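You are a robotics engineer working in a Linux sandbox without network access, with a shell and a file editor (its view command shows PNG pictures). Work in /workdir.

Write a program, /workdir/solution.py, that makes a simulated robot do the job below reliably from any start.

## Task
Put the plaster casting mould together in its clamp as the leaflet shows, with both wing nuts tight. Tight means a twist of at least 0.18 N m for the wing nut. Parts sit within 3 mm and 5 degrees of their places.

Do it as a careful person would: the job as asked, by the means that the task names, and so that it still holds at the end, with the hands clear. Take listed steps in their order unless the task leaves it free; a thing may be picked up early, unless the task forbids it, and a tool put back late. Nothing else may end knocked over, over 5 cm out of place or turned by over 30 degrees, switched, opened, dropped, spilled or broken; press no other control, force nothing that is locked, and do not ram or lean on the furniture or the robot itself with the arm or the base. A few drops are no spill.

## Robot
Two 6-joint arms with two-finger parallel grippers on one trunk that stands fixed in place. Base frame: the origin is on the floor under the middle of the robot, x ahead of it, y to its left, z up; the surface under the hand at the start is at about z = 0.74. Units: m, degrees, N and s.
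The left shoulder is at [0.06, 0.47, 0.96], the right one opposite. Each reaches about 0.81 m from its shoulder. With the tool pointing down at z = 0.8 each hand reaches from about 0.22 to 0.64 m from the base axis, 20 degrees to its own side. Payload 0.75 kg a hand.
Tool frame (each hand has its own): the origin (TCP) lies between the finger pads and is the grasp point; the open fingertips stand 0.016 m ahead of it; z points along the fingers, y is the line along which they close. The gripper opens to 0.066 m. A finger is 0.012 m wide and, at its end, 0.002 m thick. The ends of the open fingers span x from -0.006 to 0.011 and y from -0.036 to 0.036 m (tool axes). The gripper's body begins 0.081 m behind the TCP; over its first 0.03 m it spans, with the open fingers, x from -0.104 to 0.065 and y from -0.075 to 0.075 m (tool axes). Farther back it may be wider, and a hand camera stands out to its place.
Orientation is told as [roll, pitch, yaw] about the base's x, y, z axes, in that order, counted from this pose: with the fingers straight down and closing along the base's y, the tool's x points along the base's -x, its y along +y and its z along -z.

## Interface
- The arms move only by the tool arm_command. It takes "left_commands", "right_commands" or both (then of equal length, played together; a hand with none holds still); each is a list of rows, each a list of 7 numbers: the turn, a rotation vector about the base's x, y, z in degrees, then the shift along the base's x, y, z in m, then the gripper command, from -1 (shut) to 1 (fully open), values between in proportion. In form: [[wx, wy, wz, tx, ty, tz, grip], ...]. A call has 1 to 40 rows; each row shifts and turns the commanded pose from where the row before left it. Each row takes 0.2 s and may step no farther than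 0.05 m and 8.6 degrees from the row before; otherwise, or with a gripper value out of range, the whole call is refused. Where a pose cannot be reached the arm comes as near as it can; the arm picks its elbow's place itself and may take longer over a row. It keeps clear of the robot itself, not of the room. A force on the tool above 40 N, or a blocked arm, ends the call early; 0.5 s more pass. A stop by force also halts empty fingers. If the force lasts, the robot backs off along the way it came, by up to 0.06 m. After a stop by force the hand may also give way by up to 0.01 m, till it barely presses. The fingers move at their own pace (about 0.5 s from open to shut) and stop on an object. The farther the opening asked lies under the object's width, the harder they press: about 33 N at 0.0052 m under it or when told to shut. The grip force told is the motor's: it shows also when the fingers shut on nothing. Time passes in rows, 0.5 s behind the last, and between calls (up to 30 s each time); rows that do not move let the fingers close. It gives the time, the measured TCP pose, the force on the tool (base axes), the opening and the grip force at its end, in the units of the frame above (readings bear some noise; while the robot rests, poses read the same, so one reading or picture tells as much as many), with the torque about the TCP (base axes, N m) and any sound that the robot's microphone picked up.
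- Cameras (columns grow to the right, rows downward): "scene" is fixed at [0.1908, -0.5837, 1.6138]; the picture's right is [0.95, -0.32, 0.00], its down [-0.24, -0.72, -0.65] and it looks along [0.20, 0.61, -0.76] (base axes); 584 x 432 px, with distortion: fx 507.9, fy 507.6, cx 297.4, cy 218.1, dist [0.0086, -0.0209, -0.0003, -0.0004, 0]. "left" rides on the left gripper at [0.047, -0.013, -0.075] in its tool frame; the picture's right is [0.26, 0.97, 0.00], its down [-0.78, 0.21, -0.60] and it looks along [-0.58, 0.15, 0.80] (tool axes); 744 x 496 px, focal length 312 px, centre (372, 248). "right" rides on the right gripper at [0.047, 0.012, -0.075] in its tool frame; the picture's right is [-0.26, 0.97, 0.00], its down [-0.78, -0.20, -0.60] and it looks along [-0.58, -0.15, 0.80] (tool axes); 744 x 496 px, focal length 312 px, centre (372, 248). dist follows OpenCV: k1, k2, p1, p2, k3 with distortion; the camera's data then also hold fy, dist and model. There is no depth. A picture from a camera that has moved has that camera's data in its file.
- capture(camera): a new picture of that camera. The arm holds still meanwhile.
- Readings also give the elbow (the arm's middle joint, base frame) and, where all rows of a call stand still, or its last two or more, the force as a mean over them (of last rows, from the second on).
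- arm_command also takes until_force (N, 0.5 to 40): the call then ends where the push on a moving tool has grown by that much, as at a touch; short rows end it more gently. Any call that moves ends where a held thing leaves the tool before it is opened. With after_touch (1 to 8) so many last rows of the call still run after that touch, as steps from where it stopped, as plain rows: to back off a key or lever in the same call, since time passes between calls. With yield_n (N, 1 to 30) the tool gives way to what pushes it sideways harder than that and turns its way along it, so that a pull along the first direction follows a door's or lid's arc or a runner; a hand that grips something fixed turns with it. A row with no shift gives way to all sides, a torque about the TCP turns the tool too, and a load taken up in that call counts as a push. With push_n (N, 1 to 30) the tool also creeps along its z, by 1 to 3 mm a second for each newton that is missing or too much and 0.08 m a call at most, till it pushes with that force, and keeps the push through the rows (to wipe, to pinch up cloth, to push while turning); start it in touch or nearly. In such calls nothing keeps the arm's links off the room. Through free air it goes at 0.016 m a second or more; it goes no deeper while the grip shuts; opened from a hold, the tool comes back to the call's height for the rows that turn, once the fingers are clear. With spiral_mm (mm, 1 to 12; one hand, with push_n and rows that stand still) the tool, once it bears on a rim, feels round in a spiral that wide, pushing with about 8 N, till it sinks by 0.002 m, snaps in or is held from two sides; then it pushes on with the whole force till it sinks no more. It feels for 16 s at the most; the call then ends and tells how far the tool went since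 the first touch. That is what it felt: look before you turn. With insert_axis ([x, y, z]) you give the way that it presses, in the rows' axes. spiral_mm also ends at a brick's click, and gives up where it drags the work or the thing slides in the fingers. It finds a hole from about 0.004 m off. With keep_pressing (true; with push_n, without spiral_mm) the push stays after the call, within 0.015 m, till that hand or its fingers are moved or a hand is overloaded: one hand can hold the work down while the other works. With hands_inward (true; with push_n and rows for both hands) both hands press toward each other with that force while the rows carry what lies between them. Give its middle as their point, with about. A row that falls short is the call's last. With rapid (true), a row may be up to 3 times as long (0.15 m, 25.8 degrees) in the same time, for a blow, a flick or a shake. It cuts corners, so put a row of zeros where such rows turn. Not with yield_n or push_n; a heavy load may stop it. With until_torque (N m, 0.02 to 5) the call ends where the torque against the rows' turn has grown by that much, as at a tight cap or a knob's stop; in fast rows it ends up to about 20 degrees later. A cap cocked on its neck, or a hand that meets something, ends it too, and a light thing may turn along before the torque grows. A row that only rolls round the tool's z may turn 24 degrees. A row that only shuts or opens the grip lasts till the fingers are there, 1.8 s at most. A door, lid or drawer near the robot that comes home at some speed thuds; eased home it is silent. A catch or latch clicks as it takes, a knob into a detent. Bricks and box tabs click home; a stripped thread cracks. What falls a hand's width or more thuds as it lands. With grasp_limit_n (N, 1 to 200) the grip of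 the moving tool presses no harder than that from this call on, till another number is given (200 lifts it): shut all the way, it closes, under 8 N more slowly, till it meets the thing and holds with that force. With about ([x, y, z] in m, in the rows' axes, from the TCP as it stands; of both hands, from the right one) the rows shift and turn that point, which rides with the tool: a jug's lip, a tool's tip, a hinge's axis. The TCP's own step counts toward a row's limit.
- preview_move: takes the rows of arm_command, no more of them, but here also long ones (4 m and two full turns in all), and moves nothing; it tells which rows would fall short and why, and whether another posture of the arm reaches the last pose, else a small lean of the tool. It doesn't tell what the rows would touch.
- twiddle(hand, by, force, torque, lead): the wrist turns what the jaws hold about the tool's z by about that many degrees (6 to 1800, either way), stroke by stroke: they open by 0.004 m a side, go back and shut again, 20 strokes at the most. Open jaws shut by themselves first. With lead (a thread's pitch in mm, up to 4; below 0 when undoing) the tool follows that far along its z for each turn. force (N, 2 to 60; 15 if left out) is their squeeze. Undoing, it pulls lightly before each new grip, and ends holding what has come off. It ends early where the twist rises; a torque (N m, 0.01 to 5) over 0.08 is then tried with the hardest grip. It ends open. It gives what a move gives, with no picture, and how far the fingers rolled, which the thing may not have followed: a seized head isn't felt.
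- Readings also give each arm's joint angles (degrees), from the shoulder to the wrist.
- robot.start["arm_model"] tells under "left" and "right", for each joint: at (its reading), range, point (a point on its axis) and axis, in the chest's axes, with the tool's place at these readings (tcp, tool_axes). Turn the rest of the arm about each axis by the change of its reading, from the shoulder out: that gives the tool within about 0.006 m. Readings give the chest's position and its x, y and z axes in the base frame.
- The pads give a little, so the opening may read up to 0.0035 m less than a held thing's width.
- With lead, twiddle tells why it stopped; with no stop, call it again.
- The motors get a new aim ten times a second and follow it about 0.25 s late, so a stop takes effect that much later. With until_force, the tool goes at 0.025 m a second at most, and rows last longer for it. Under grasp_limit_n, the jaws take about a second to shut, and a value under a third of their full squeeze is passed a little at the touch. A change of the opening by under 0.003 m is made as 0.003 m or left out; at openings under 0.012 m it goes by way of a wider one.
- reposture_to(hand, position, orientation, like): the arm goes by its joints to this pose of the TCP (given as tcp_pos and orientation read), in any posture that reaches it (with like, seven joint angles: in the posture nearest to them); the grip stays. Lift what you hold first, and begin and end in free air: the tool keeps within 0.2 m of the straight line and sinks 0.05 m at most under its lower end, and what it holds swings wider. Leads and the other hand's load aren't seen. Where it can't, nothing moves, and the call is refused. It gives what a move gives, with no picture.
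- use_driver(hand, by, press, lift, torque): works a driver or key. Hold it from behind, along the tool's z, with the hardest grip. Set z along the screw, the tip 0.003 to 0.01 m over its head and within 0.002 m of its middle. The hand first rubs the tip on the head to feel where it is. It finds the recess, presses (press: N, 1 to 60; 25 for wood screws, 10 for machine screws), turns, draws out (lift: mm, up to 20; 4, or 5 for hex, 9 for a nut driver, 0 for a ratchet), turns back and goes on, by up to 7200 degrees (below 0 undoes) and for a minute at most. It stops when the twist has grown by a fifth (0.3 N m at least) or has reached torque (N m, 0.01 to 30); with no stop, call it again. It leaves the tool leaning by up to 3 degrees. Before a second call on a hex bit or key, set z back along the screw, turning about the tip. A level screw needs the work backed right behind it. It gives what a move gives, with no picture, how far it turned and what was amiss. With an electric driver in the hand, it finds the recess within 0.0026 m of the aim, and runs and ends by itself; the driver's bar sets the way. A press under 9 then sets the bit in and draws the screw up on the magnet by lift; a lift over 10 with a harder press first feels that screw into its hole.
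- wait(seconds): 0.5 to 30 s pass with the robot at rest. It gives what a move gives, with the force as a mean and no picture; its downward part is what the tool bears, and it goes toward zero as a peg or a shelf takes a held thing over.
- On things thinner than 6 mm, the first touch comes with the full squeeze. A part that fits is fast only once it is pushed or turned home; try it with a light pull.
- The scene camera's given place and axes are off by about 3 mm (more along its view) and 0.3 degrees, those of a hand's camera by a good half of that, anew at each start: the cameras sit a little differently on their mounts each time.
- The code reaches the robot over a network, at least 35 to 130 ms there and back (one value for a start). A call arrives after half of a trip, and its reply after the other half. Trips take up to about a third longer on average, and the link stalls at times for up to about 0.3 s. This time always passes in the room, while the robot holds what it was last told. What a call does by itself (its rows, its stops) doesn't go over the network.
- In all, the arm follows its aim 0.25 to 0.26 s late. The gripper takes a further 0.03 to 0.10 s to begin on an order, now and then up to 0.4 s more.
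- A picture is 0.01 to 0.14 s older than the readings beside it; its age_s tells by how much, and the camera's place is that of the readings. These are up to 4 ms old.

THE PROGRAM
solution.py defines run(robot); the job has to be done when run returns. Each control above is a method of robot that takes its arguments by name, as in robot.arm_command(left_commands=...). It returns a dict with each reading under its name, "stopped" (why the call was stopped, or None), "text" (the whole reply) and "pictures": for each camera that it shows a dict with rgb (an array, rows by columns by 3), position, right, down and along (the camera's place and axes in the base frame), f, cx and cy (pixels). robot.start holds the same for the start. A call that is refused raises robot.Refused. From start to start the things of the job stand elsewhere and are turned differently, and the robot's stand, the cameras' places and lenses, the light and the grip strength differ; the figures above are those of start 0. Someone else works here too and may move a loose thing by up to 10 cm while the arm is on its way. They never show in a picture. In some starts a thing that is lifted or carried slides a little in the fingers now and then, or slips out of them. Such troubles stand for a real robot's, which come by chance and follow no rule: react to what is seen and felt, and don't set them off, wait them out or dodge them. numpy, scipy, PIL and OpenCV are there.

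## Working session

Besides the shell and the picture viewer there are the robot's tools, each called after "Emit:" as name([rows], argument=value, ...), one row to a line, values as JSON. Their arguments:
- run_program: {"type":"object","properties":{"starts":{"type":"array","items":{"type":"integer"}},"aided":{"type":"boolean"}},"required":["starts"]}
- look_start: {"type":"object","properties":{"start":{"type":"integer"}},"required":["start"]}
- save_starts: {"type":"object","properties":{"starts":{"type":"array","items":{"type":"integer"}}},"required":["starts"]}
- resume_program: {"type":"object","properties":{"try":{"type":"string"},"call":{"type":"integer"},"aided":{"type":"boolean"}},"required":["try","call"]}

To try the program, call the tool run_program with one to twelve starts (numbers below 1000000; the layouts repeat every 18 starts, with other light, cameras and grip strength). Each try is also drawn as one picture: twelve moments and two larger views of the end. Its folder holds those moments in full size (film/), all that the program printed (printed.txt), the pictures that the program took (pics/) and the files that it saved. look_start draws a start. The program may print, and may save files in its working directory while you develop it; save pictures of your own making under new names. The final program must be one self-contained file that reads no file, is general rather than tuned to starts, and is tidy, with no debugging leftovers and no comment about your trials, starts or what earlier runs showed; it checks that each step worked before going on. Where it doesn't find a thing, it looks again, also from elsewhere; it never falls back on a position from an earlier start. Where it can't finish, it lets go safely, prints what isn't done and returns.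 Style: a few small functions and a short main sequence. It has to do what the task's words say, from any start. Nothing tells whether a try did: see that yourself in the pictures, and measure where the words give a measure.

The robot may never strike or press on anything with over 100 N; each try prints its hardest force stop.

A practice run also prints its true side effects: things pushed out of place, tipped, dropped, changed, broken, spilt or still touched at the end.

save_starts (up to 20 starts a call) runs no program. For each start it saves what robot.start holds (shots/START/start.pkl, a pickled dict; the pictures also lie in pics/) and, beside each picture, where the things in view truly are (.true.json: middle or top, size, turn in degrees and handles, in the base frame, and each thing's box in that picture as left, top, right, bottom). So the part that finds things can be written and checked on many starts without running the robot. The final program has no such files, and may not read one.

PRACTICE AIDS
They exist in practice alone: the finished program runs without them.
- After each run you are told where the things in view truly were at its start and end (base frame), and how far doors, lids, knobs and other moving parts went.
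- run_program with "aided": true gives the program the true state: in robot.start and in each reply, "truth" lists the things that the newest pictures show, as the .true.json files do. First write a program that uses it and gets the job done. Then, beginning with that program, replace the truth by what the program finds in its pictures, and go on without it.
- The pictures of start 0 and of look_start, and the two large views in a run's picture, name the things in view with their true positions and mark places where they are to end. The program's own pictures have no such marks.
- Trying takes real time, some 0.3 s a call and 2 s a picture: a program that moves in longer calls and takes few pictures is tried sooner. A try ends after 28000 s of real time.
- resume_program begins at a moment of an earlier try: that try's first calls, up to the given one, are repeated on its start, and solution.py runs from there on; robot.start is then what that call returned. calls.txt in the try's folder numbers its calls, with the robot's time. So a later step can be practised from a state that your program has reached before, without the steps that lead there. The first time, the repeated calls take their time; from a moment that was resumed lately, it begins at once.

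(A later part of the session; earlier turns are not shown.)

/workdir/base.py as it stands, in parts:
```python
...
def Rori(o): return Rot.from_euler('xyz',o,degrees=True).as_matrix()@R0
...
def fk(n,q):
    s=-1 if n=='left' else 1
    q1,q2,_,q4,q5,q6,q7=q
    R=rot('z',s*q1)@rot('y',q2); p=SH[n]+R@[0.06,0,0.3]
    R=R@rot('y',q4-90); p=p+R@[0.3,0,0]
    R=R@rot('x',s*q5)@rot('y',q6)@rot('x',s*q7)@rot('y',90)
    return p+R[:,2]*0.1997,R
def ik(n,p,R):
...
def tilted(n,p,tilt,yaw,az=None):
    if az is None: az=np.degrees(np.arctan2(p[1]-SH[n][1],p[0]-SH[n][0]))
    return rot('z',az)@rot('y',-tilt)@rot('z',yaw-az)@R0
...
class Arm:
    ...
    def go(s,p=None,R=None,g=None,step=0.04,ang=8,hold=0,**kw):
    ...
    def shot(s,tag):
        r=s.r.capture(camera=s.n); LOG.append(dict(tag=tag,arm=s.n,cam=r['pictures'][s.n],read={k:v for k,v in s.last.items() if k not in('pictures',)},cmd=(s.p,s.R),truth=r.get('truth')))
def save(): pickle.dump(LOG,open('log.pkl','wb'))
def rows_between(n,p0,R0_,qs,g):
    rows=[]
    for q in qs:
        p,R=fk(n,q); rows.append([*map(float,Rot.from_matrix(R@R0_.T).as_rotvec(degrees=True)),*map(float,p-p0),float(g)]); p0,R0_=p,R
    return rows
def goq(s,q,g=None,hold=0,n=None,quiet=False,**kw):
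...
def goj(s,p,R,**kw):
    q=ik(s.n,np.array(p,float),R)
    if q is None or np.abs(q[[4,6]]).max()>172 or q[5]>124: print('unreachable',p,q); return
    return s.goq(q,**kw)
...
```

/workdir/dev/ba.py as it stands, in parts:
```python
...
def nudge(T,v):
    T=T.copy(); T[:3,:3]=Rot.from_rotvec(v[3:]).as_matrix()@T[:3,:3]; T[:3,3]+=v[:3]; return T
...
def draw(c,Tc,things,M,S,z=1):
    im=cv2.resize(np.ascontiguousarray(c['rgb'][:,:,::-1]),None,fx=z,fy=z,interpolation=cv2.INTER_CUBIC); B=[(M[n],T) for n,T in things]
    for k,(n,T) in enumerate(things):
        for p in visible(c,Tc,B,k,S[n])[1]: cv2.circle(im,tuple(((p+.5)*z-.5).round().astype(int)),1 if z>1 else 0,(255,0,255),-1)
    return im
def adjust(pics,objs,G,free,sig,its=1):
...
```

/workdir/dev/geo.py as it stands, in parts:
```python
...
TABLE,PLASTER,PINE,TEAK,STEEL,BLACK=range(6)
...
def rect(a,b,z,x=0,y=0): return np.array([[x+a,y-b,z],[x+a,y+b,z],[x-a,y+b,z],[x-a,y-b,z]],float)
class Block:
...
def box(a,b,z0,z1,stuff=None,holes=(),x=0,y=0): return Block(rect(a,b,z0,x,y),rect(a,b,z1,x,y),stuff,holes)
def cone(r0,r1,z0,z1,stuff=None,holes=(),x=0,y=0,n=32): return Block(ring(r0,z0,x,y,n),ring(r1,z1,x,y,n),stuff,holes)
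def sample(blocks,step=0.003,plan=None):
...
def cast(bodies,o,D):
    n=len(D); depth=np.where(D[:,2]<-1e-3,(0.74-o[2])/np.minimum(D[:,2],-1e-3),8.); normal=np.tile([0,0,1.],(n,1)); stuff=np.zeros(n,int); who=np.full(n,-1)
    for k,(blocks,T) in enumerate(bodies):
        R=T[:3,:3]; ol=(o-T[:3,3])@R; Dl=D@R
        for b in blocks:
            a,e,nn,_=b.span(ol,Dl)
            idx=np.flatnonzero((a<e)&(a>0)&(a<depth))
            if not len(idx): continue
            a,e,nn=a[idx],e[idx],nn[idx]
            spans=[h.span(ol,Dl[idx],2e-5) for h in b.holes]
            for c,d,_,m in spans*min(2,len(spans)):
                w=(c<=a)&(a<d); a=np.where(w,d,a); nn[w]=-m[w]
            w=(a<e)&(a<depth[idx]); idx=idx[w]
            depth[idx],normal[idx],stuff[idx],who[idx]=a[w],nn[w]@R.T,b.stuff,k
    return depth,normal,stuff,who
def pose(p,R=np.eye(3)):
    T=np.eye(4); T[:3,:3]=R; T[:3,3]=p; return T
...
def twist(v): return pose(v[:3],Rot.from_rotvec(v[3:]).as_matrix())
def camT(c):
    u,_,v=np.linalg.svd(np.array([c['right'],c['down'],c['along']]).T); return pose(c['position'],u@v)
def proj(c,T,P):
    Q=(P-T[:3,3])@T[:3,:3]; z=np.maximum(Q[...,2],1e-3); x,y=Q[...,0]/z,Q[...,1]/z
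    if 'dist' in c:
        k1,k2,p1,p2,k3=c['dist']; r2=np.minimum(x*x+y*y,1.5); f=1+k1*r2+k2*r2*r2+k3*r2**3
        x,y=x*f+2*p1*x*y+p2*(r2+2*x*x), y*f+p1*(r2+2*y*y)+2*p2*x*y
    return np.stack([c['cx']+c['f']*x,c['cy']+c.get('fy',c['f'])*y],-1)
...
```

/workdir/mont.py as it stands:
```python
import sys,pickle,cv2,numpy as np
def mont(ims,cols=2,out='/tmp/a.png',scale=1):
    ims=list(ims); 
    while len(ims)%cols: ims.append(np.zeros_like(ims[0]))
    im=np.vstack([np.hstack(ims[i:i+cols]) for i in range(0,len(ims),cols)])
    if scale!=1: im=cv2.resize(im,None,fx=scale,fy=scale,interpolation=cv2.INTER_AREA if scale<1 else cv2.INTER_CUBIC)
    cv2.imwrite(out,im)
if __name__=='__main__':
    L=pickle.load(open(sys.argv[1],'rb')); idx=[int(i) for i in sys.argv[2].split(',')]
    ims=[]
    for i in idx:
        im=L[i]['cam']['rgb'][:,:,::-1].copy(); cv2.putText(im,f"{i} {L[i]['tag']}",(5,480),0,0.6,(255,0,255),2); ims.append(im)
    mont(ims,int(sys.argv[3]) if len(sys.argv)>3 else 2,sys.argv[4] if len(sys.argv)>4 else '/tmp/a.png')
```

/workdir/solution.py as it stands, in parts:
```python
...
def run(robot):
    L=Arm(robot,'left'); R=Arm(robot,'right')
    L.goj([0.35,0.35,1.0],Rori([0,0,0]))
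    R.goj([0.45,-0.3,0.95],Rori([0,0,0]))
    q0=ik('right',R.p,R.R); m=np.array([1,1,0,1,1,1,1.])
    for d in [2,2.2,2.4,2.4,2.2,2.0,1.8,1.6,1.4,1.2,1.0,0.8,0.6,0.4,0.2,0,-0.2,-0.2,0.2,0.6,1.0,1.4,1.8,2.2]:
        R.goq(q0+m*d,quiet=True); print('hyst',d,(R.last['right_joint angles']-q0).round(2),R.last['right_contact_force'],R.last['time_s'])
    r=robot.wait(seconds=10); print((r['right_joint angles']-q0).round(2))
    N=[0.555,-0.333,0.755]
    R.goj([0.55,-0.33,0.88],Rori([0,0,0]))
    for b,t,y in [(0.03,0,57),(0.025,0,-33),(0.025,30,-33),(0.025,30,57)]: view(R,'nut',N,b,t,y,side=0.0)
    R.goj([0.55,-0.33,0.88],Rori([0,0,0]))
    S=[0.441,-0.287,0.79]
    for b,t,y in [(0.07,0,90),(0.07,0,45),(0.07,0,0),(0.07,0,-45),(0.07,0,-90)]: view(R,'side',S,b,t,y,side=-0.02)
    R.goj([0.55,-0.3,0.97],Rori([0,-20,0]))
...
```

View /tmp/a.png

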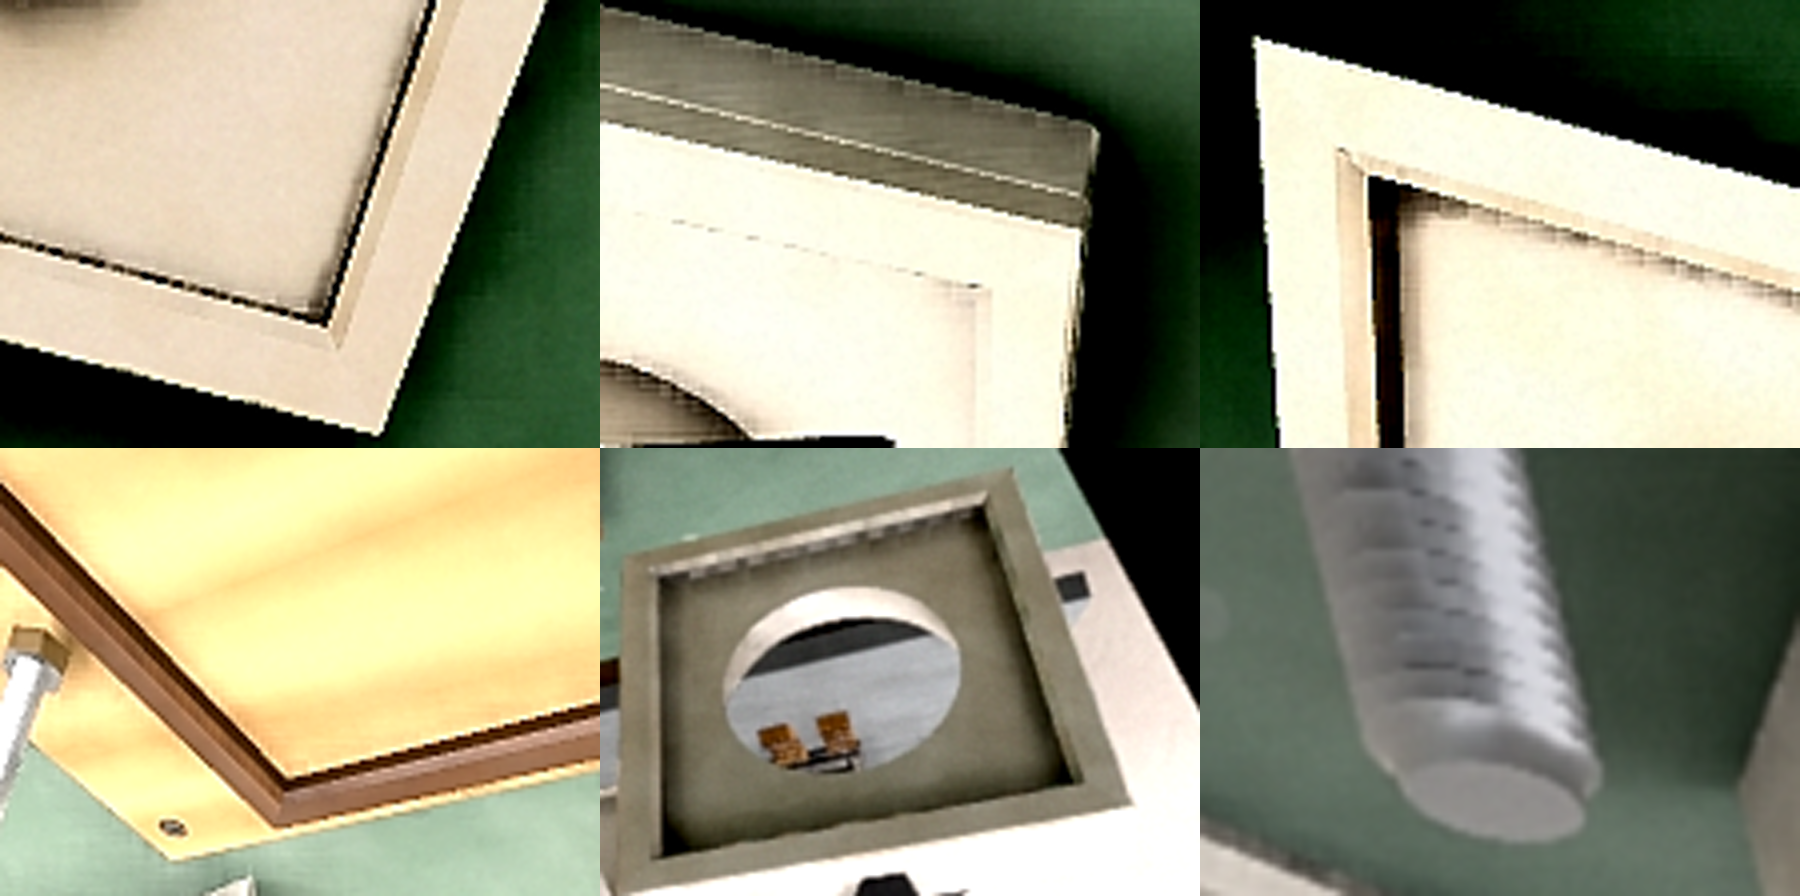

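```bash
cd /workdir; sed -i 's/for c,d,_,m in spans\*min(2,len(spans)):/for c,d,_,m in spans+spans[-2::-1]:/' dev/geo.py
cat > dev/models.py <<'E'
from geo import *
G=dict(bx=78,by=115,bz=18,fo=68,fi=57,fz=25,fc=2.2,ry=85,rr=3.9,rz=146,hr=7,hz=24.5,sx=64,sy=102,sr=4,
 w=56,fr=45.5,ffl=12,frz=19,frc=2.2,b0=21,b1=21,bt=29,
 cr=45.5,crz=8,crc=2.2,c0=29.8,c1=33.6,ct=22,
 sw=45,s0=22,s1=31,sh=70,
 hy=85,hrr=5,hc=15,
 n0=9.5,n1=7.6,nz=11,nh=4.4,wt=1.8,
 wx0=8.5,wz0=3,wx1=15,wz1=7,wx2=19,wz2=12,wx3=20,wz3=17,wx4=18.5,wz4=20,wx5=15,wz5=21,wx6=11,wz6=18,wx7=7,wz7=11)
def make(g0):
    from types import SimpleNamespace as NS
    g=NS(**g0)
    M={}
    def taper(a,b,z0,z1): return Block(rect(a,a,z0),rect(b,b,z1))
    M['clamp']=[box(g.bx,g.by,0,g.bz,PINE),box(g.fo,g.fo,g.bz,g.fz,TEAK,[box(g.fi,g.fi,g.bz,g.fz-g.fc),taper(g.fi,g.fi+g.fc,g.fz-g.fc,g.fz)])]
    for s in (1,-1):
        M['clamp']+=[cone(g.rr,g.rr,g.hz,g.rz-.8,STEEL,y=s*g.ry,n=24),cone(g.rr,g.rr-.8,g.rz-.8,g.rz,STEEL,y=s*g.ry,n=24),cone(g.hr,g.hr,g.bz,g.hz,STEEL,y=s*g.ry,n=6)]
        M['clamp']+=[cone(g.sr,g.sr,g.bz,g.bz+.3,STEEL,x=t*g.sx,y=s*g.sy,n=16) for t in (1,-1)]
    M['foot']=[box(g.w,g.w,0,g.frz,PLASTER,[box(g.fr,g.fr,g.ffl,g.frz-g.frc),taper(g.fr,g.fr+g.frc,g.frz-g.frc,g.frz)]),cone(g.b0,g.b1,g.ffl,g.bt,PLASTER)]
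    M['collar']=[box(g.w,g.w,0,g.ct,PLASTER,[taper(g.cr+g.crc,g.cr,0,g.crc),box(g.cr,g.cr,g.crc,g.crz),cone(g.c0,g.c1,g.crz,g.ct)])]
    def trap(r,z): return [[g.sw,g.sw,z],[-g.sw,g.sw,z],[-r*.7071,r*.7071,z],[r*.7071,r*.7071,z]]
    M['side']=[Block(trap(g.s0,0),trap(g.s1,g.sh),PLASTER,[cone(g.s0,g.s1,0,g.sh)])]
    M['bar']=[box(103,25,0,12,TEAK,[cone(g.hc,g.hc,0,12),cone(g.hrr,g.hrr,0,12,x=g.hy,n=16),cone(g.hrr,g.hrr,0,12,x=-g.hy,n=16)])]
    wing=np.array([[g0['wx%d'%i],g0['wz%d'%i]] for i in range(8)])
    M['nut']=[cone(g.n0,g.n1,0,g.nz,STEEL,[cone(g.nh,g.nh,0,g.nz,n=16)],n=24)]+[Block(np.c_[s*wing[:,0],[-g.wt]*8,wing[:,1]],np.c_[s*wing[:,0],[g.wt]*8,wing[:,1]],STEEL) for s in (1,-1)]
    return M
E
cat > dev/ba2.py <<'E'
import sys; sys.path[:0]=['/workdir','/workdir/dev']
from ba import *
pics,objs,_=pickle.load(open('dev/ba.pkl','rb'))
# repair the nut pictures from a neighbour's error
for i in (18,19,20): pics[i]['T']=nudge(pics[i]['T0'],np.r_[.004,-.004,.001,np.radians([2.2,1.2,1.3])])
M=make(G); S={k:sample(v)[0] for k,v in M.items()}
# collar in the hand: PnP from picked corners of its underside
p=pics[29]; c=p['c']; uv=np.array([[1012,470],[1131,803],[617,893],[622,556]])-[600,448]; uv=(uv+.5)*0.3-.5+[335,175]
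ok,r,t=cv2.solvePnP(rect(.056,.056,0),uv,np.array([[c['f'],0,372],[0,c['f'],248],[0,0,1.]]),None)
T=p['T']@twist(np.r_[t.ravel(),r.ravel()]); print(T.round(3))
objs.append(['collar',T,T,[.01]*3+[.1]*3]); pics[29]['ids'].append(11); pics[30]['ids'].append(11)
adjust(pics,objs,G,[],4,3)
fr=[k for k in G if k not in('w','sw','sh','ct','bt','sr')]
for s in (4,3,2,1.5): M,S=adjust(pics,objs,G,fr,s,3)
for p in pics:
    for k in('cls','flt'): p['c'].pop(k)
pickle.dump((pics,objs,G),open('dev/ba2.pkl','wb'))
def d(i,x,y,w=150,h=112,z=4): return draw(pics[i]['c'],pics[i]['T'],[objs[j][:2] for j in pics[i]['ids']],M,S,z)[y*z:(y+h)*z,x*z:(x+w)*z]
mont([d(1,290,20),d(12,350,120),d(29,335,185),d(17,280,110),d(19,310,110),d(20,290,180)],3)
E
time python3 dev/ba2.py | tail -7
```

```text
 0.4 1.4 0.3 0.3 0.3 0.3 0.2 0.1 0.3 0.1 0.2 0.3 0.4]
3 bx=77.87 by=115.23 bz=17.22 fo=67.67 fi=57.02 fz=23.29 fc=1.75 ry=85.31 rr=3.26 rz=145.21 hr=6.64 hz=26.16 sx=64.30 sy=102.34 fr=44.92 ffl=12.00 frz=18.63 frc=0.45 b0=21.00 b1=21.05 cr=48.00 crz=5.50 crc=-0.20 c0=29.98 c1=33.49 s0=21.96 s1=31.06 hy=85.17 hrr=5.05 hc=15.06 n0=9.64 n1=7.64 nz=10.66 nh=4.34 wt=1.79 wx0=9.51 wz0=1.42 wx1=14.63 wz1=5.52 wx2=19.57 wz2=11.59 wx3=19.41 wz3=16.34 wx4=18.51 wz4=18.65 wx5=15.70 wz5=20.29 wx6=10.76 wz6=18.70 wx7=7.10 wz7=10.73 | res [0.2 0.2 0.4 0.3 0.1 0.1 0.2 0.3 0.2 0.2 0.3 0.3 0.3 0.3 0.3 0.3 0.4 0.2
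 0.2 0.9 0.2 0.3 0.3 0.2 0.2 0.1 0.3 0.1 0.3 0.3 0.4]
2 bx=77.80 by=115.17 bz=17.20 fo=67.57 fi=56.95 fz=23.31 fc=1.85 ry=85.25 rr=3.12 rz=145.14 hr=6.75 hz=26.12 sx=64.28 sy=102.33 fr=44.86 ffl=12.00 frz=18.67 frc=0.44 b0=21.00 b1=21.02 cr=48.00 crz=5.53 crc=-0.20 c0=29.97 c1=33.60 s0=21.95 s1=31.05 hy=85.06 hrr=4.98 hc=15.04 n0=9.65 n1=7.64 nz=10.62 nh=4.37 wt=1.81 wx0=9.84 wz0=0.95 wx1=14.46 wz1=5.42 wx2=19.58 wz2=11.50 wx3=19.40 wz3=16.32 wx4=18.51 wz4=18.51 wx5=15.76 wz5=20.28 wx6=10.76 wz6=18.62 wx7=7.12 wz7=10.72 | res [0.2 0.2 0.4 0.3 0.1 0.1 0.2 0.3 0.1 0.2 0.2 0.3 0.3 0.3 0.3 0.2 0.3 0.2
 0.2 0.6 0.1 0.3 0.3 0.2 0.2 0.1 0.3 0.1 0.2 0.2 0.3]
1.5 bx=77.72 by=115.14 bz=17.19 fo=67.46 fi=56.92 fz=23.33 fc=1.90 ry=85.19 rr=3.06 rz=145.06 hr=6.83 hz=26.10 sx=64.27 sy=102.33 fr=44.80 ffl=12.00 frz=18.68 frc=0.44 b0=21.00 b1=21.03 cr=48.00 crz=5.55 crc=-0.20 c0=29.97 c1=33.66 s0=21.92 s1=31.04 hy=84.96 hrr=4.95 hc=15.04 n0=9.65 n1=7.63 nz=10.61 nh=4.36 wt=1.83 wx0=9.88 wz0=0.84 wx1=14.40 wz1=5.40 wx2=19.56 wz2=11.49 wx3=19.39 wz3=16.27 wx4=18.52 wz4=18.42 wx5=15.79 wz5=20.28 wx6=10.76 wz6=18.59 wx7=7.12 wz7=10.70 | res [0.2 0.2 0.4 0.3 0.1 0.1 0.2 0.2 0.1 0.2 0.2 0.2 0.2 0.2 0.3 0.2 0.3 0.2
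 0.2 1.2 0.1 0.3 0.3 0.2 0.1 0.1 0.3 0.1 0.1 0.2 0.3]
real	0m19.594s
user	0m31.212s
sys	0m0.415s
```

View /tmp/a.png

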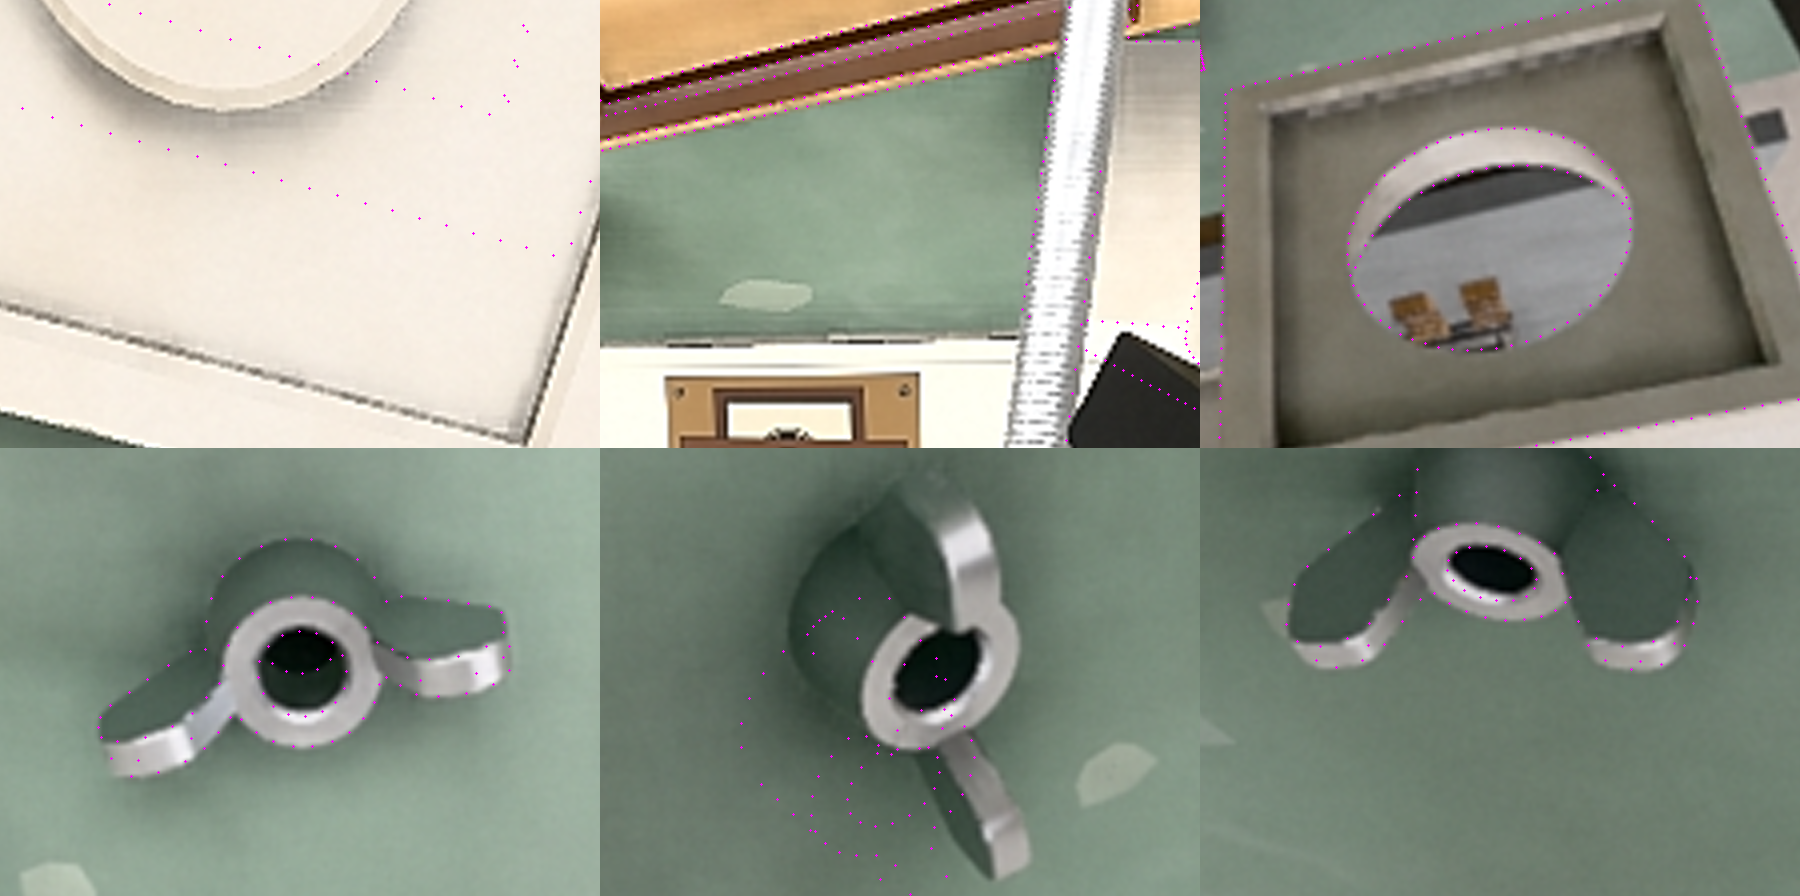

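```bash
cd /workdir; cat > dev/t4.py <<'E'
import sys; sys.path[:0]=['/workdir','/workdir/dev']
from ba import *
from scipy.optimize import least_squares
pics,objs,G=pickle.load(open('dev/ba2.pkl','rb'))
np.set_printoptions(linewidth=200,suppress=True)
for arm in ('left','right'):
    ps=[p for i,p in enumerate(pics) if p['log']['arm']==arm and p['n']>150 and i not in (1,18,19)]
    D=[]
    for p in ps:
        r=p['log']['read']; Tt=pose(r[arm+'_tcp_pos'],Rori(r[arm+'_orientation'])); q=np.array(r[arm+'_joint angles']); Tq=pose(*fk(arm,q))
        D.append((q,np.linalg.inv(Tq)@p['T0'],p['T'],np.linalg.inv(Tt)@p['T0']))
    print(np.mean([d[3] for d in D],0).round(4), np.std([d[3][:3,3] for d in D],0), np.std([d[1][:3,3] for d in D],0))
    def res(x):
        out=[]
        for q,X,T,_ in D:
            dq=np.insert(x[:6],2,0).copy()
            pr=fk(arm,q)[0]; reach=np.hypot(pr[0]-.06,abs(pr[1])-.47)
            dq[1]+=x[12]*(reach-.45); dq[3]+=x[13]*(np.cos(np.radians(q[1]+q[3]-90))-.8); dq[5]+=x[14]*np.cos(np.radians(q[1]+q[3]+q[5]-90))
            P=pose(*fk(arm,q+dq))@X@twist(np.r_[x[6:9]/1000,np.radians(x[9:12])])
            out.append(np.r_[(T[:3,3]-P[:3,3])*1000,Rot.from_matrix(T[:3,:3]@P[:3,:3].T).as_rotvec(degrees=True)*4])
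        return np.r_[np.ravel(out),x[:6]/3,x[6:9]/2,x[9:12]/.3,x[12:]*W]
    for W in (100,0.2):
        s=least_squares(res,np.zeros(15),loss='soft_l1'); print(arm,s.x.round(2)); r=s.fun[:6*len(D)].reshape(-1,6)/[1,1,1,4,4,4]; print(r.std(0).round(2))
    print(np.c_[r,[p['n'] for p in ps]].round(2))
E
python3 dev/t4.py
```

```text
[[ 0.2569 -0.7744 -0.5783  0.0477]
 [ 0.9664  0.2056  0.154  -0.0122]
 [-0.0004 -0.5984  0.8012 -0.075 ]
 [ 0.      0.      0.      1.    ]] [0.00021235 0.00031713 0.00026889] [0.0001568  0.00036001 0.00033206]
left [-0.36  0.25 -0.4   0.61  1.   -0.26 -0.7   0.44  1.95  0.05 -0.08 -0.04 -0.    0.    0.  ]
[0.6  0.52 0.67 0.16 0.13 0.06]
left [-0.39  0.31 -0.45  0.62  0.95 -0.29 -0.82  0.34  1.51  0.03 -0.09 -0.04 -0.54  0.26  0.24]
[0.56 0.51 0.62 0.17 0.14 0.06]
[[   0.46    0.61   -0.32    0.12   -0.06   -0.02  639.  ]
 [   0.01   -0.14    0.78    0.46    0.02    0.13  683.  ]
 [   0.17    1.37   -0.11    0.09   -0.03   -0.01 1399.  ]
 [  -0.15   -0.4    -0.61   -0.03   -0.19    0.02  257.  ]
 [   0.18   -0.3    -0.05   -0.1    -0.04   -0.01  268.  ]
 [   0.8    -0.01   -0.11   -0.28    0.13    0.11  279.  ]
 [   1.74   -0.26    1.52   -0.02    0.34   -0.05  203.  ]
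 [  -0.25   -0.14   -0.05    0.09   -0.06   -0.   1324.  ]
 [  -0.     -0.46    0.07    0.04   -0.02   -0.09 1168.  ]
 [  -0.28    0.6    -0.49   -0.     -0.11   -0.   1265.  ]
 [  -0.39    0.01   -0.9    -0.12   -0.23   -0.03  435.  ]
 [   0.07   -0.08    0.3    -0.07   -0.     -0.03  326.  ]]
[[-0.2545 -0.7751 -0.5783  0.0475]
 [ 0.9671 -0.2036 -0.1528  0.0119]
 [ 0.0007 -0.5981  0.8014 -0.0756]
 [ 0.      0.      0.      1.    ]] [0.0005007  0.00030348 0.00012298] [0.00050155 0.00045987 0.00015342]
right [-1.18  0.04  0.04  2.91  0.47 -3.85  1.43  3.19  1.68 -0.05  0.11  0.02 -0.    0.    0.  ]
[0.89 0.45 0.37 0.09 0.11 0.06]
right [-1.17  0.11 -0.    2.9   0.41 -3.83  1.41  3.28  1.31 -0.05  0.12  0.03 -0.84  0.41  0.18]
[0.74 0.43 0.38 0.09 0.13 0.06]
[[  -1.12    0.12   -0.1     0.04   -0.1    -0.04 1368.  ]
 [  -0.71   -0.33   -0.55    0.2    -0.09   -0.03 1383.  ]
 [   0.37   -0.73   -0.09    0.22    0.05    0.03  240.  ]
 [   0.14   -0.47    0.41    0.07   -0.05    0.06 2170.  ]
 [   0.82    0.64   -0.39   -0.09    0.12   -0.03  258.  ]
 [   1.24    0.8    -0.79    0.07    0.29   -0.04  153.  ]
 [   0.55   -0.4     0.36    0.07    0.04   -0.02 2147.  ]
 [   0.08   -0.1    -0.06   -0.05   -0.03   -0.01  751.  ]
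 [   0.23   -0.43   -0.4     0.01    0.03    0.09  316.  ]
 [   0.49   -0.44    0.25    0.04    0.27    0.12  200.  ]
 [  -0.02    0.05   -0.09   -0.02   -0.11   -0.01  576.  ]
 [  -1.37   -0.4     0.48    0.03   -0.07   -0.13 1443.  ]
 [  -0.68   -0.12    0.18   -0.04    0.01    0.03  967.  ]]
```

```bash
cd /workdir; cat > dev/t5.py <<'E'
import sys; sys.path[:0]=['/workdir','/workdir/dev']
import pickle,numpy as np,cv2
from mont import mont
B=pickle.load(open('runs/005_start0/log.pkl','rb'))
def g(l):
    im=(255*(l['cam']['rgb'][:,:,::-1]/255.)**0.5).astype(np.uint8)
    for x in range(0,744,100): im[:8,x]=(255,0,255)
    return im
print([B[i]['read']['left_gripper_width'] for i in (17,18,19,20,21)])
mont([g(B[i]) for i in (17,19,20,21)],2)
E
python3 dev/t5.py; python3 -c "
import cv2,glob
f=sorted(glob.glob('/workdir/runs/005_start0/film/*')); print(f); print(cv2.imread(f[-1]).shape)"
```

```text
[0.0661, 0.0502, 0.0331, 0.0171, 0.0]
['/workdir/runs/005_start0/film/00_0s.png', '/workdir/runs/005_start0/film/01_11s.png', '/workdir/runs/005_start0/film/02_16s.png', '/workdir/runs/005_start0/film/03_32s.png', '/workdir/runs/005_start0/film/04_46s.png', '/workdir/runs/005_start0/film/05_58s.png', '/workdir/runs/005_start0/film/06_63s.png', '/workdir/runs/005_start0/film/07_74s.png', '/workdir/runs/005_start0/film/08_86s.png', '/workdir/runs/005_start0/film/09_94s.png', '/workdir/runs/005_start0/film/10_100s.png', '/workdir/runs/005_start0/film/11_101s.png']
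(400, 640, 3)
```

View /tmp/a.png

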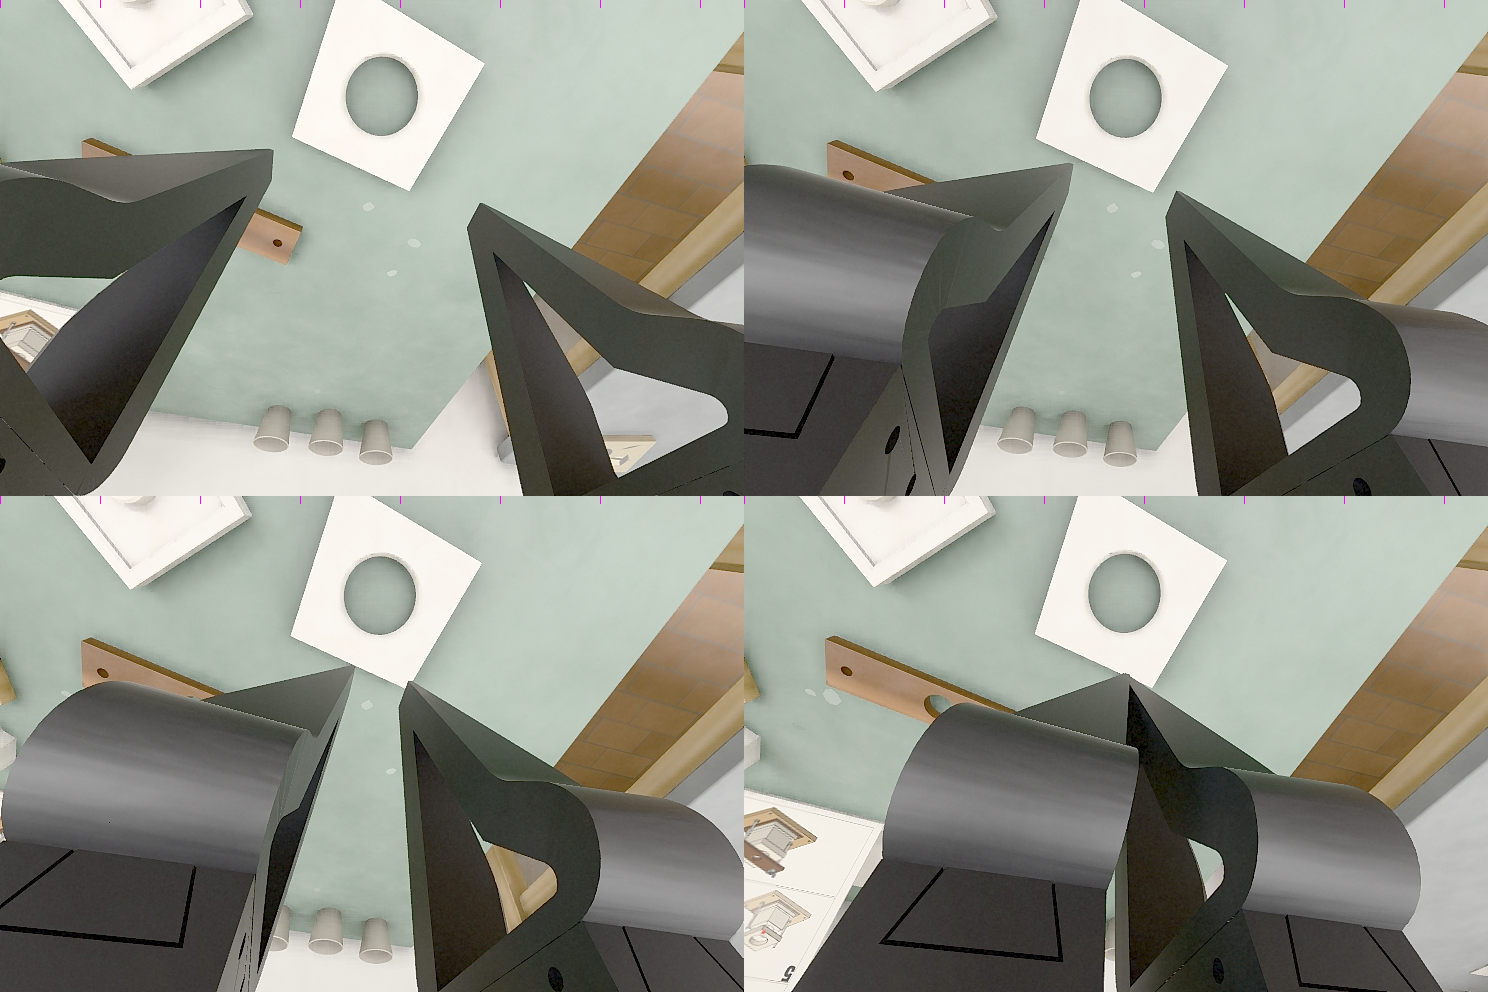

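```bash
cd /workdir; cat base.py > solution.py; cat >> solution.py <<'E'
def run(robot):
    L=Arm(robot,'left'); R=Arm(robot,'right')
    L.goj([0.35,0.3,1.0],Rori([0,0,0]))
    R.goj([0.38,-0.15,1.0],Rori([0,0,0]))
    R.goj([0.38,-0.06,1.0],Rori([0,-38,90]))
    for yaw,g in ((0,1),(90,1),(90,-1),(-90,1),(45,0)):
        L.goj([0.38,0.14,1.0],Rori([0,0,yaw]),g=g,hold=3); R.go(hold=1); R.shot('grip')
    save()
E
python3 - <<'E'
import numpy as np
X=np.array([[ 0.2569,-0.7744,-0.5783,0.0477],[ 0.9664,0.2056,0.154,-0.0122],[-0.0004,-0.5984,0.8012,-0.075]])
def bp(u,v,y):
    d=X[:,:3]@[(u-372)/311.6,(v-248)/311.6,1]; t=(y-X[1,3])/d[1]; return ((X[:,3]+t*d)*1000).round(1)
for p in [(481,203),(468,229),(522,495),(493,252),(612,310),(650,314),(728,415),(617,477)]: print(p,bp(*p,.033))
for p in [(273,150),(272,180),(246,196),(120,460),(130,203)]: print(p,bp(*p,-.033))
for p in [(409,185),(399,211),(505,285),(560,295),(600,350),(580,425)]: print(p,bp(*p,.00855))
E
```

```text
(481, 203) [10.9 33.  11.8]
(468, 229) [ 1.2 33.  11.2]
(522, 495) [-14.   33.  -56.1]
(493, 252) [ 6.2 33.  -7.6]
(612, 310) [ 22.   33.  -42.2]
(650, 314) [ 25.8  33.  -46.2]
(728, 415) [ 24.6  33.  -59.1]
(617, 477) [  7.6  33.  -59.7]
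(273, 150) [  7.9 -33.   19.5]
(272, 180) [ -3.2 -33.   21.4]
(246, 196) [  5.3 -33.   -5.9]
(120, 460) [ -8.3 -33.  -58.2]
(130, 203) [ 25.6 -33.  -45.5]
(409, 185) [12.   8.6  9.2]
(399, 211) [2.6 8.6 9.8]
(505, 285) [ 28.    8.6 -49.4]
(560, 295) [ 33.1   8.6 -55.8]
(600, 350) [ 33.3   8.6 -61.5]
(580, 425) [ 28.5   8.6 -64.6]
```

Emit:
run_program(starts=[0])

```text
start 0: the program ran to its end; ended at 29 s after 18 calls; force stops 0; side effects: none; picture: runs/006_start0/film.png
truly, at the start (base frame, m): mould foot middle [0.335, 0.266, 0.754], turned 130.0 degrees; mould side middle [0.441, -0.287, 0.775], turned 176.0 degrees; mould side middle [0.316, -0.048, 0.775], turned -31.0 degrees; mould side middle [0.613, 0.074, 0.775], turned 25.0 degrees; mould side middle [0.619, -0.157, 0.775], turned -78.0 degrees; pouring collar middle [0.369, 0.452, 0.751], turned 80.0 degrees; clamp bar middle [0.518, 0.3, 0.746], turned 78.0 degrees; wing nut middle [0.555, -0.333, 0.75], turned -33.0 degrees; wing nut middle [0.357, -0.148, 0.75], turned 101.0 degrees
truly, at the end (base frame, m): mould foot middle [0.335, 0.266, 0.754], turned 130.0 degrees; mould side middle [0.441, -0.287, 0.775], turned 176.0 degrees; mould side middle [0.316, -0.048, 0.775], turned -31.0 degrees; mould side middle [0.613, 0.074, 0.775], turned 25.0 degrees; mould side middle [0.619, -0.157, 0.775], turned -78.0 degrees; pouring collar middle [0.369, 0.452, 0.751], turned 80.0 degrees; clamp bar middle [0.518, 0.3, 0.746], turned 78.0 degrees; wing nut middle [0.555, -0.333, 0.75], turned -33.0 degrees; wing nut middle [0.357, -0.148, 0.75], turned 101.0 degrees
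left q [ 30.4  -3.3   0.  105.4   0.   77.8  30.4] dq [ 0.22  0.35  0.   -0.32  0.3   0.27  0.42] F [4.6, -3.3, 0.7] 0.0661 None 1.2
right q [45.  18.8  0.  75.9  0.  85.2 45. ] dq [ 0.    1.08  0.   -0.74 -0.    0.16  0.3 ] F [6.7, 6.2, 1.7] 0.0661 None 2.1
right q [ 41.9  15.8   0.   88.7  34.8  53.5 -63.7] dq [-0.19  1.7   0.   -1.48  0.34  2.31  0.44] F [5.6, 6.6, 1.0] 0.0661 None 5.5
left q [45.9 20.3  0.  73.7  0.  86.  45.9] dq [ 0.22 -0.21  0.    0.83 -0.1  -0.42 -0.08] F [-4.9, 6.3, -1.7] 0.0661 None 7.7
right cmd [ 0.38 -0.06  1.  ] err [-1.6  0.9 -6.9] [-0.9  2.2  0.7] F [4.8, 5.3, -0.3] w 0.0661 dq [-0.2  1.6  0.  -1.4  0.3  2.3  0.3] None 8.6
left q [ 45.9  20.3   0.   73.7   0.   86.  135.9] dq [ 0.32  0.79  0.   -1.07 -1.    1.68  0.02] F [-4.0, 6.8, -2.6] 0.0661 None 12.2
right cmd [ 0.38 -0.06  1.  ] err [-1.7  0.5 -7.1] [-0.9  2.2  0.6] F [4.4, 3.7, -1.4] w 0.0661 dq [-0.2  1.6  0.  -1.3  0.3  2.3  0.2] None 13.2
left q [ 45.9  20.3   0.   73.7   0.   86.  135.9] dq [ 0.32  0.79  0.   -1.17 -1.1   1.88  0.32] F [-4.6, 5.2, -1.9] 0.0 None 15.0
right cmd [ 0.38 -0.06  1.  ] err [-1.7  0.4 -6.9] [-0.9  2.2  0.7] F [2.4, 2.9, -0.4] w 0.0661 dq [-0.3  1.5  0.  -1.3  0.3  2.3  0.2] None 16.0
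left q [ 45.9  20.3   0.   73.7  -0.   86.  -44.1] dq [-0.38  0.79  0.   -0.67  1.1   1.28 -0.28] F [-3.2, 3.2, -1.9] 0.0654 None 22.2
right cmd [ 0.38 -0.06  1.  ] err [-1.4  0.  -6.1] [-0.8  2.2  0.7] F [1.2, 2.0, -1.2] w 0.0661 dq [-0.3  1.4  0.  -1.3  0.4  2.3  0.2] None 23.2
left q [45.9 20.3  0.  73.7  0.  86.  90.9] dq [ 0.12  0.79  0.   -0.17 -0.9   0.58 -0.18] F [-4.1, 2.8, -2.5] 0.0327 None 27.8
right cmd [ 0.38 -0.06  1.  ] err [-1.4 -0.2 -5.6] [-0.8  2.1  0.6] F [2.6, 2.4, 0.2] w 0.0661 dq [-0.3  1.3  0.  -1.2  0.4  2.3  0.2] None 28.8
```

```bash
cd /workdir; cat > dev/t6.py <<'E'
import sys; sys.path[:0]=['/workdir','/workdir/dev']
from ba import *
L=pickle.load(open('runs/006_start0/log.pkl','rb'))
xl=np.array([-0.36,0.25,0,-0.4,0.61,1.,-0.26]); xr=np.array([-1.18,0.04,0,0.04,2.91,0.47,-3.85])
ims=[]
for l,ax,y0 in zip(L[:3],(0,1,1),(-0.033,0,0)):
    r=l['read']; c=l['cam']; qr=np.array(r['right_joint angles'])
    Tc=pose(*fk('right',qr+xr))@np.linalg.inv(pose(*fk('right',qr)))@camT(c)@twist(np.r_[np.array([1.43,3.19,1.68])/1000,0,0,0])
    Tt=pose(*fk('left',np.array(r['left_joint angles'])+xl))
    a,z=np.meshgrid(np.arange(-.12,.12,.0004),np.arange(-.24,.04,.0004)); P=np.zeros(a.shape+(3,)); P[...,ax]=a; P[...,2]=z; P[...,1-ax]=y0
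    im=at((255*(c['rgb'][:,:,::-1]/255.)**0.5).astype(np.uint8),proj(c,Tc,P@Tt[:3,:3].T+Tt[:3,3]))
    for k in range(0,700,50): im[k,::4]=(0,0,255); cv2.putText(im,str(int(k*.4-240)),(0,k),0,.4,(255,0,0))
    for k in range(0,600,50): im[::4,k]=(0,0,255); cv2.putText(im,str(int(k*.4-120)),(k,690),0,.4,(255,0,0))
    ims.append(im); print((np.linalg.inv(Tt)@Tc)[:3,3])
mont(ims,3)
E
python3 dev/t6.py
```

```text
[ 0.00342773 -0.28498404 -0.03231713]
[ 0.28599687  0.00543605 -0.03869427]
[ 0.28644746  0.00695953 -0.03879935]
```

View /tmp/a.png

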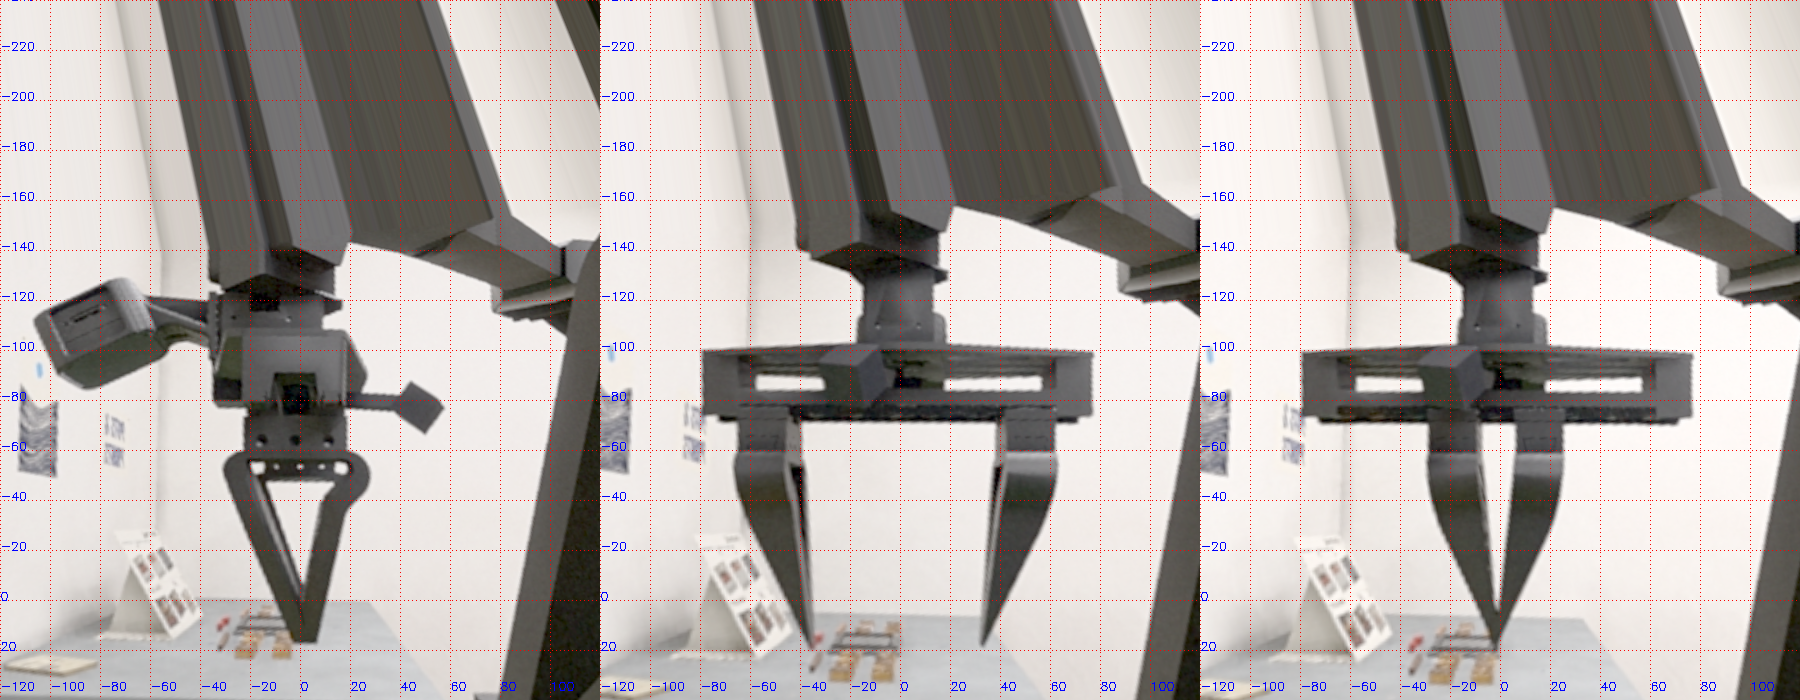

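```bash
cd /workdir; df -h . | tail -1; cat base.py > solution.py; cat >> solution.py <<'E'
def run(robot):
    L=Arm(robot,'left'); R=Arm(robot,'right'); out=[]
    L.goj([0.35,0.35,1.0],Rori([0,0,0]))
    p=np.array([0.55,-0.15,0.92]); R.goj(p,tilted('right',p,20,10))
    q0=ik('right',R.p,R.R); m=np.array([1,1,0,1,1,1,1.])
    seq=list(np.arange(0,2.01,.1))+list(np.arange(2,-2.01,-.1))+list(np.arange(-2,0.5,.1))
    for d in seq:
        R.goq(q0+m*d,quiet=True); out.append((d,R.q-q0,np.array(R.last['right_joint angles'])-q0,R.last['right_contact_force'],R.last['right_torque']))
    pickle.dump(out,open('h.pkl','wb'))
    print(q0)
    for k in range(6):
        R.goq(q0+m*(3 if k%2 else -3),quiet=True)
        R.goq(q0,quiet=True); a=R.q-q0
        R.goq(q0,quiet=True); print('plain',a.round(2),(R.q-q0).round(2))
        qs=[q0+m*[1,2,0,1,1,1,1]*s for s in (1.0,-0.8,0.6,-0.45,0.3,-0.15,0)]
        R.last=robot.arm_command(right_commands=rows_between('right',R.p,R.R,qs,1))
        R.goq(q0,quiet=True); print('  dither',(R.q-q0).round(2),R.last['right_contact_force'])
    print([t for t in robot.capture(camera='right')['truth'] if 'leaf' in t['name']])
E
```

```text
/dev/vda        252G  1.7G   80G   2% /
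```

Emit:
run_program(starts=[0], aided=true)

```text
start 0: the program crashed; ended at 73 s after 93 calls; force stops 0; side effects: none; picture: runs/007_start0/film.png
truly, at the start (base frame, m): mould foot middle [0.335, 0.266, 0.754], turned 130.0 degrees; mould side middle [0.441, -0.287, 0.775], turned 176.0 degrees; mould side middle [0.316, -0.048, 0.775], turned -31.0 degrees; mould side middle [0.613, 0.074, 0.775], turned 25.0 degrees; mould side middle [0.619, -0.157, 0.775], turned -78.0 degrees; pouring collar middle [0.369, 0.452, 0.751], turned 80.0 degrees; clamp bar middle [0.518, 0.3, 0.746], turned 78.0 degrees; wing nut middle [0.555, -0.333, 0.75], turned -33.0 degrees; wing nut middle [0.357, -0.148, 0.75], turned 101.0 degrees
truly, at the end (base frame, m): mould foot middle [0.335, 0.266, 0.754], turned 130.0 degrees; mould side middle [0.441, -0.287, 0.775], turned 176.0 degrees; mould side middle [0.316, -0.048, 0.775], turned -31.0 degrees; mould side middle [0.613, 0.074, 0.775], turned 25.0 degrees; mould side middle [0.619, -0.157, 0.775], turned -78.0 degrees; pouring collar middle [0.369, 0.452, 0.751], turned 80.0 degrees; clamp bar middle [0.518, 0.3, 0.746], turned 78.0 degrees; wing nut middle [0.555, -0.333, 0.75], turned -33.0 degrees; leaflet middle [0.806, -0.007, 0.873], turned -97.0 degrees
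left q [ 22.5  -7.4   0.  110.    0.   77.4  22.5] dq [ 0.02  0.56  0.   -0.67  0.3   0.41  0.12] F [4.7, -2.5, 0.8] 0.0661 None 1.4
right q [33.1 35.6  0.  66.3  0.  58.2 23.1] dq [-0.25 -0.87  0.    1.84  0.8   0.03 -0.25] F [-6.6, -4.1, 0.3] 0.0661 None 3.3
[3.31469958e+01 3.55662376e+01 0.00000000e+00 6.62588371e+01
 9.54166404e-15 5.81749252e+01 2.31469958e+01]
plain [-0.61 -0.84  0.    0.78  0.91 -0.74 -1.35] [-0.64 -0.87  0.    1.02  0.94 -0.74 -1.45]
Traceback (most recent call last):
  File "solution.py", line 91, in run
    R.last=robot.arm_command(right_commands=rows_between('right',R.p,R.R,qs,1))
           ~~~~~~~~~~~~~~~~~^^^^^^^^^^^^^^^^^^^^^^^^^^^^^^^^^^^^^^^^^^^^^^^^^^^
Refused: row 2 steps farther than a row can; nothing moved
```

Emit:
save_starts(starts=[18,19,25,37])

```text
shots/18: start.pkl, pics/000_scene.true.json, pics/000_right.true.json, pics/000_left.true.json
shots/19: start.pkl, pics/000_scene.true.json, pics/000_right.true.json, pics/000_left.true.json
shots/25: start.pkl, pics/000_scene.true.json, pics/000_right.true.json, pics/000_left.true.json
shots/37: start.pkl, pics/000_scene.true.json, pics/000_right.true.json, pics/000_left.true.json
```

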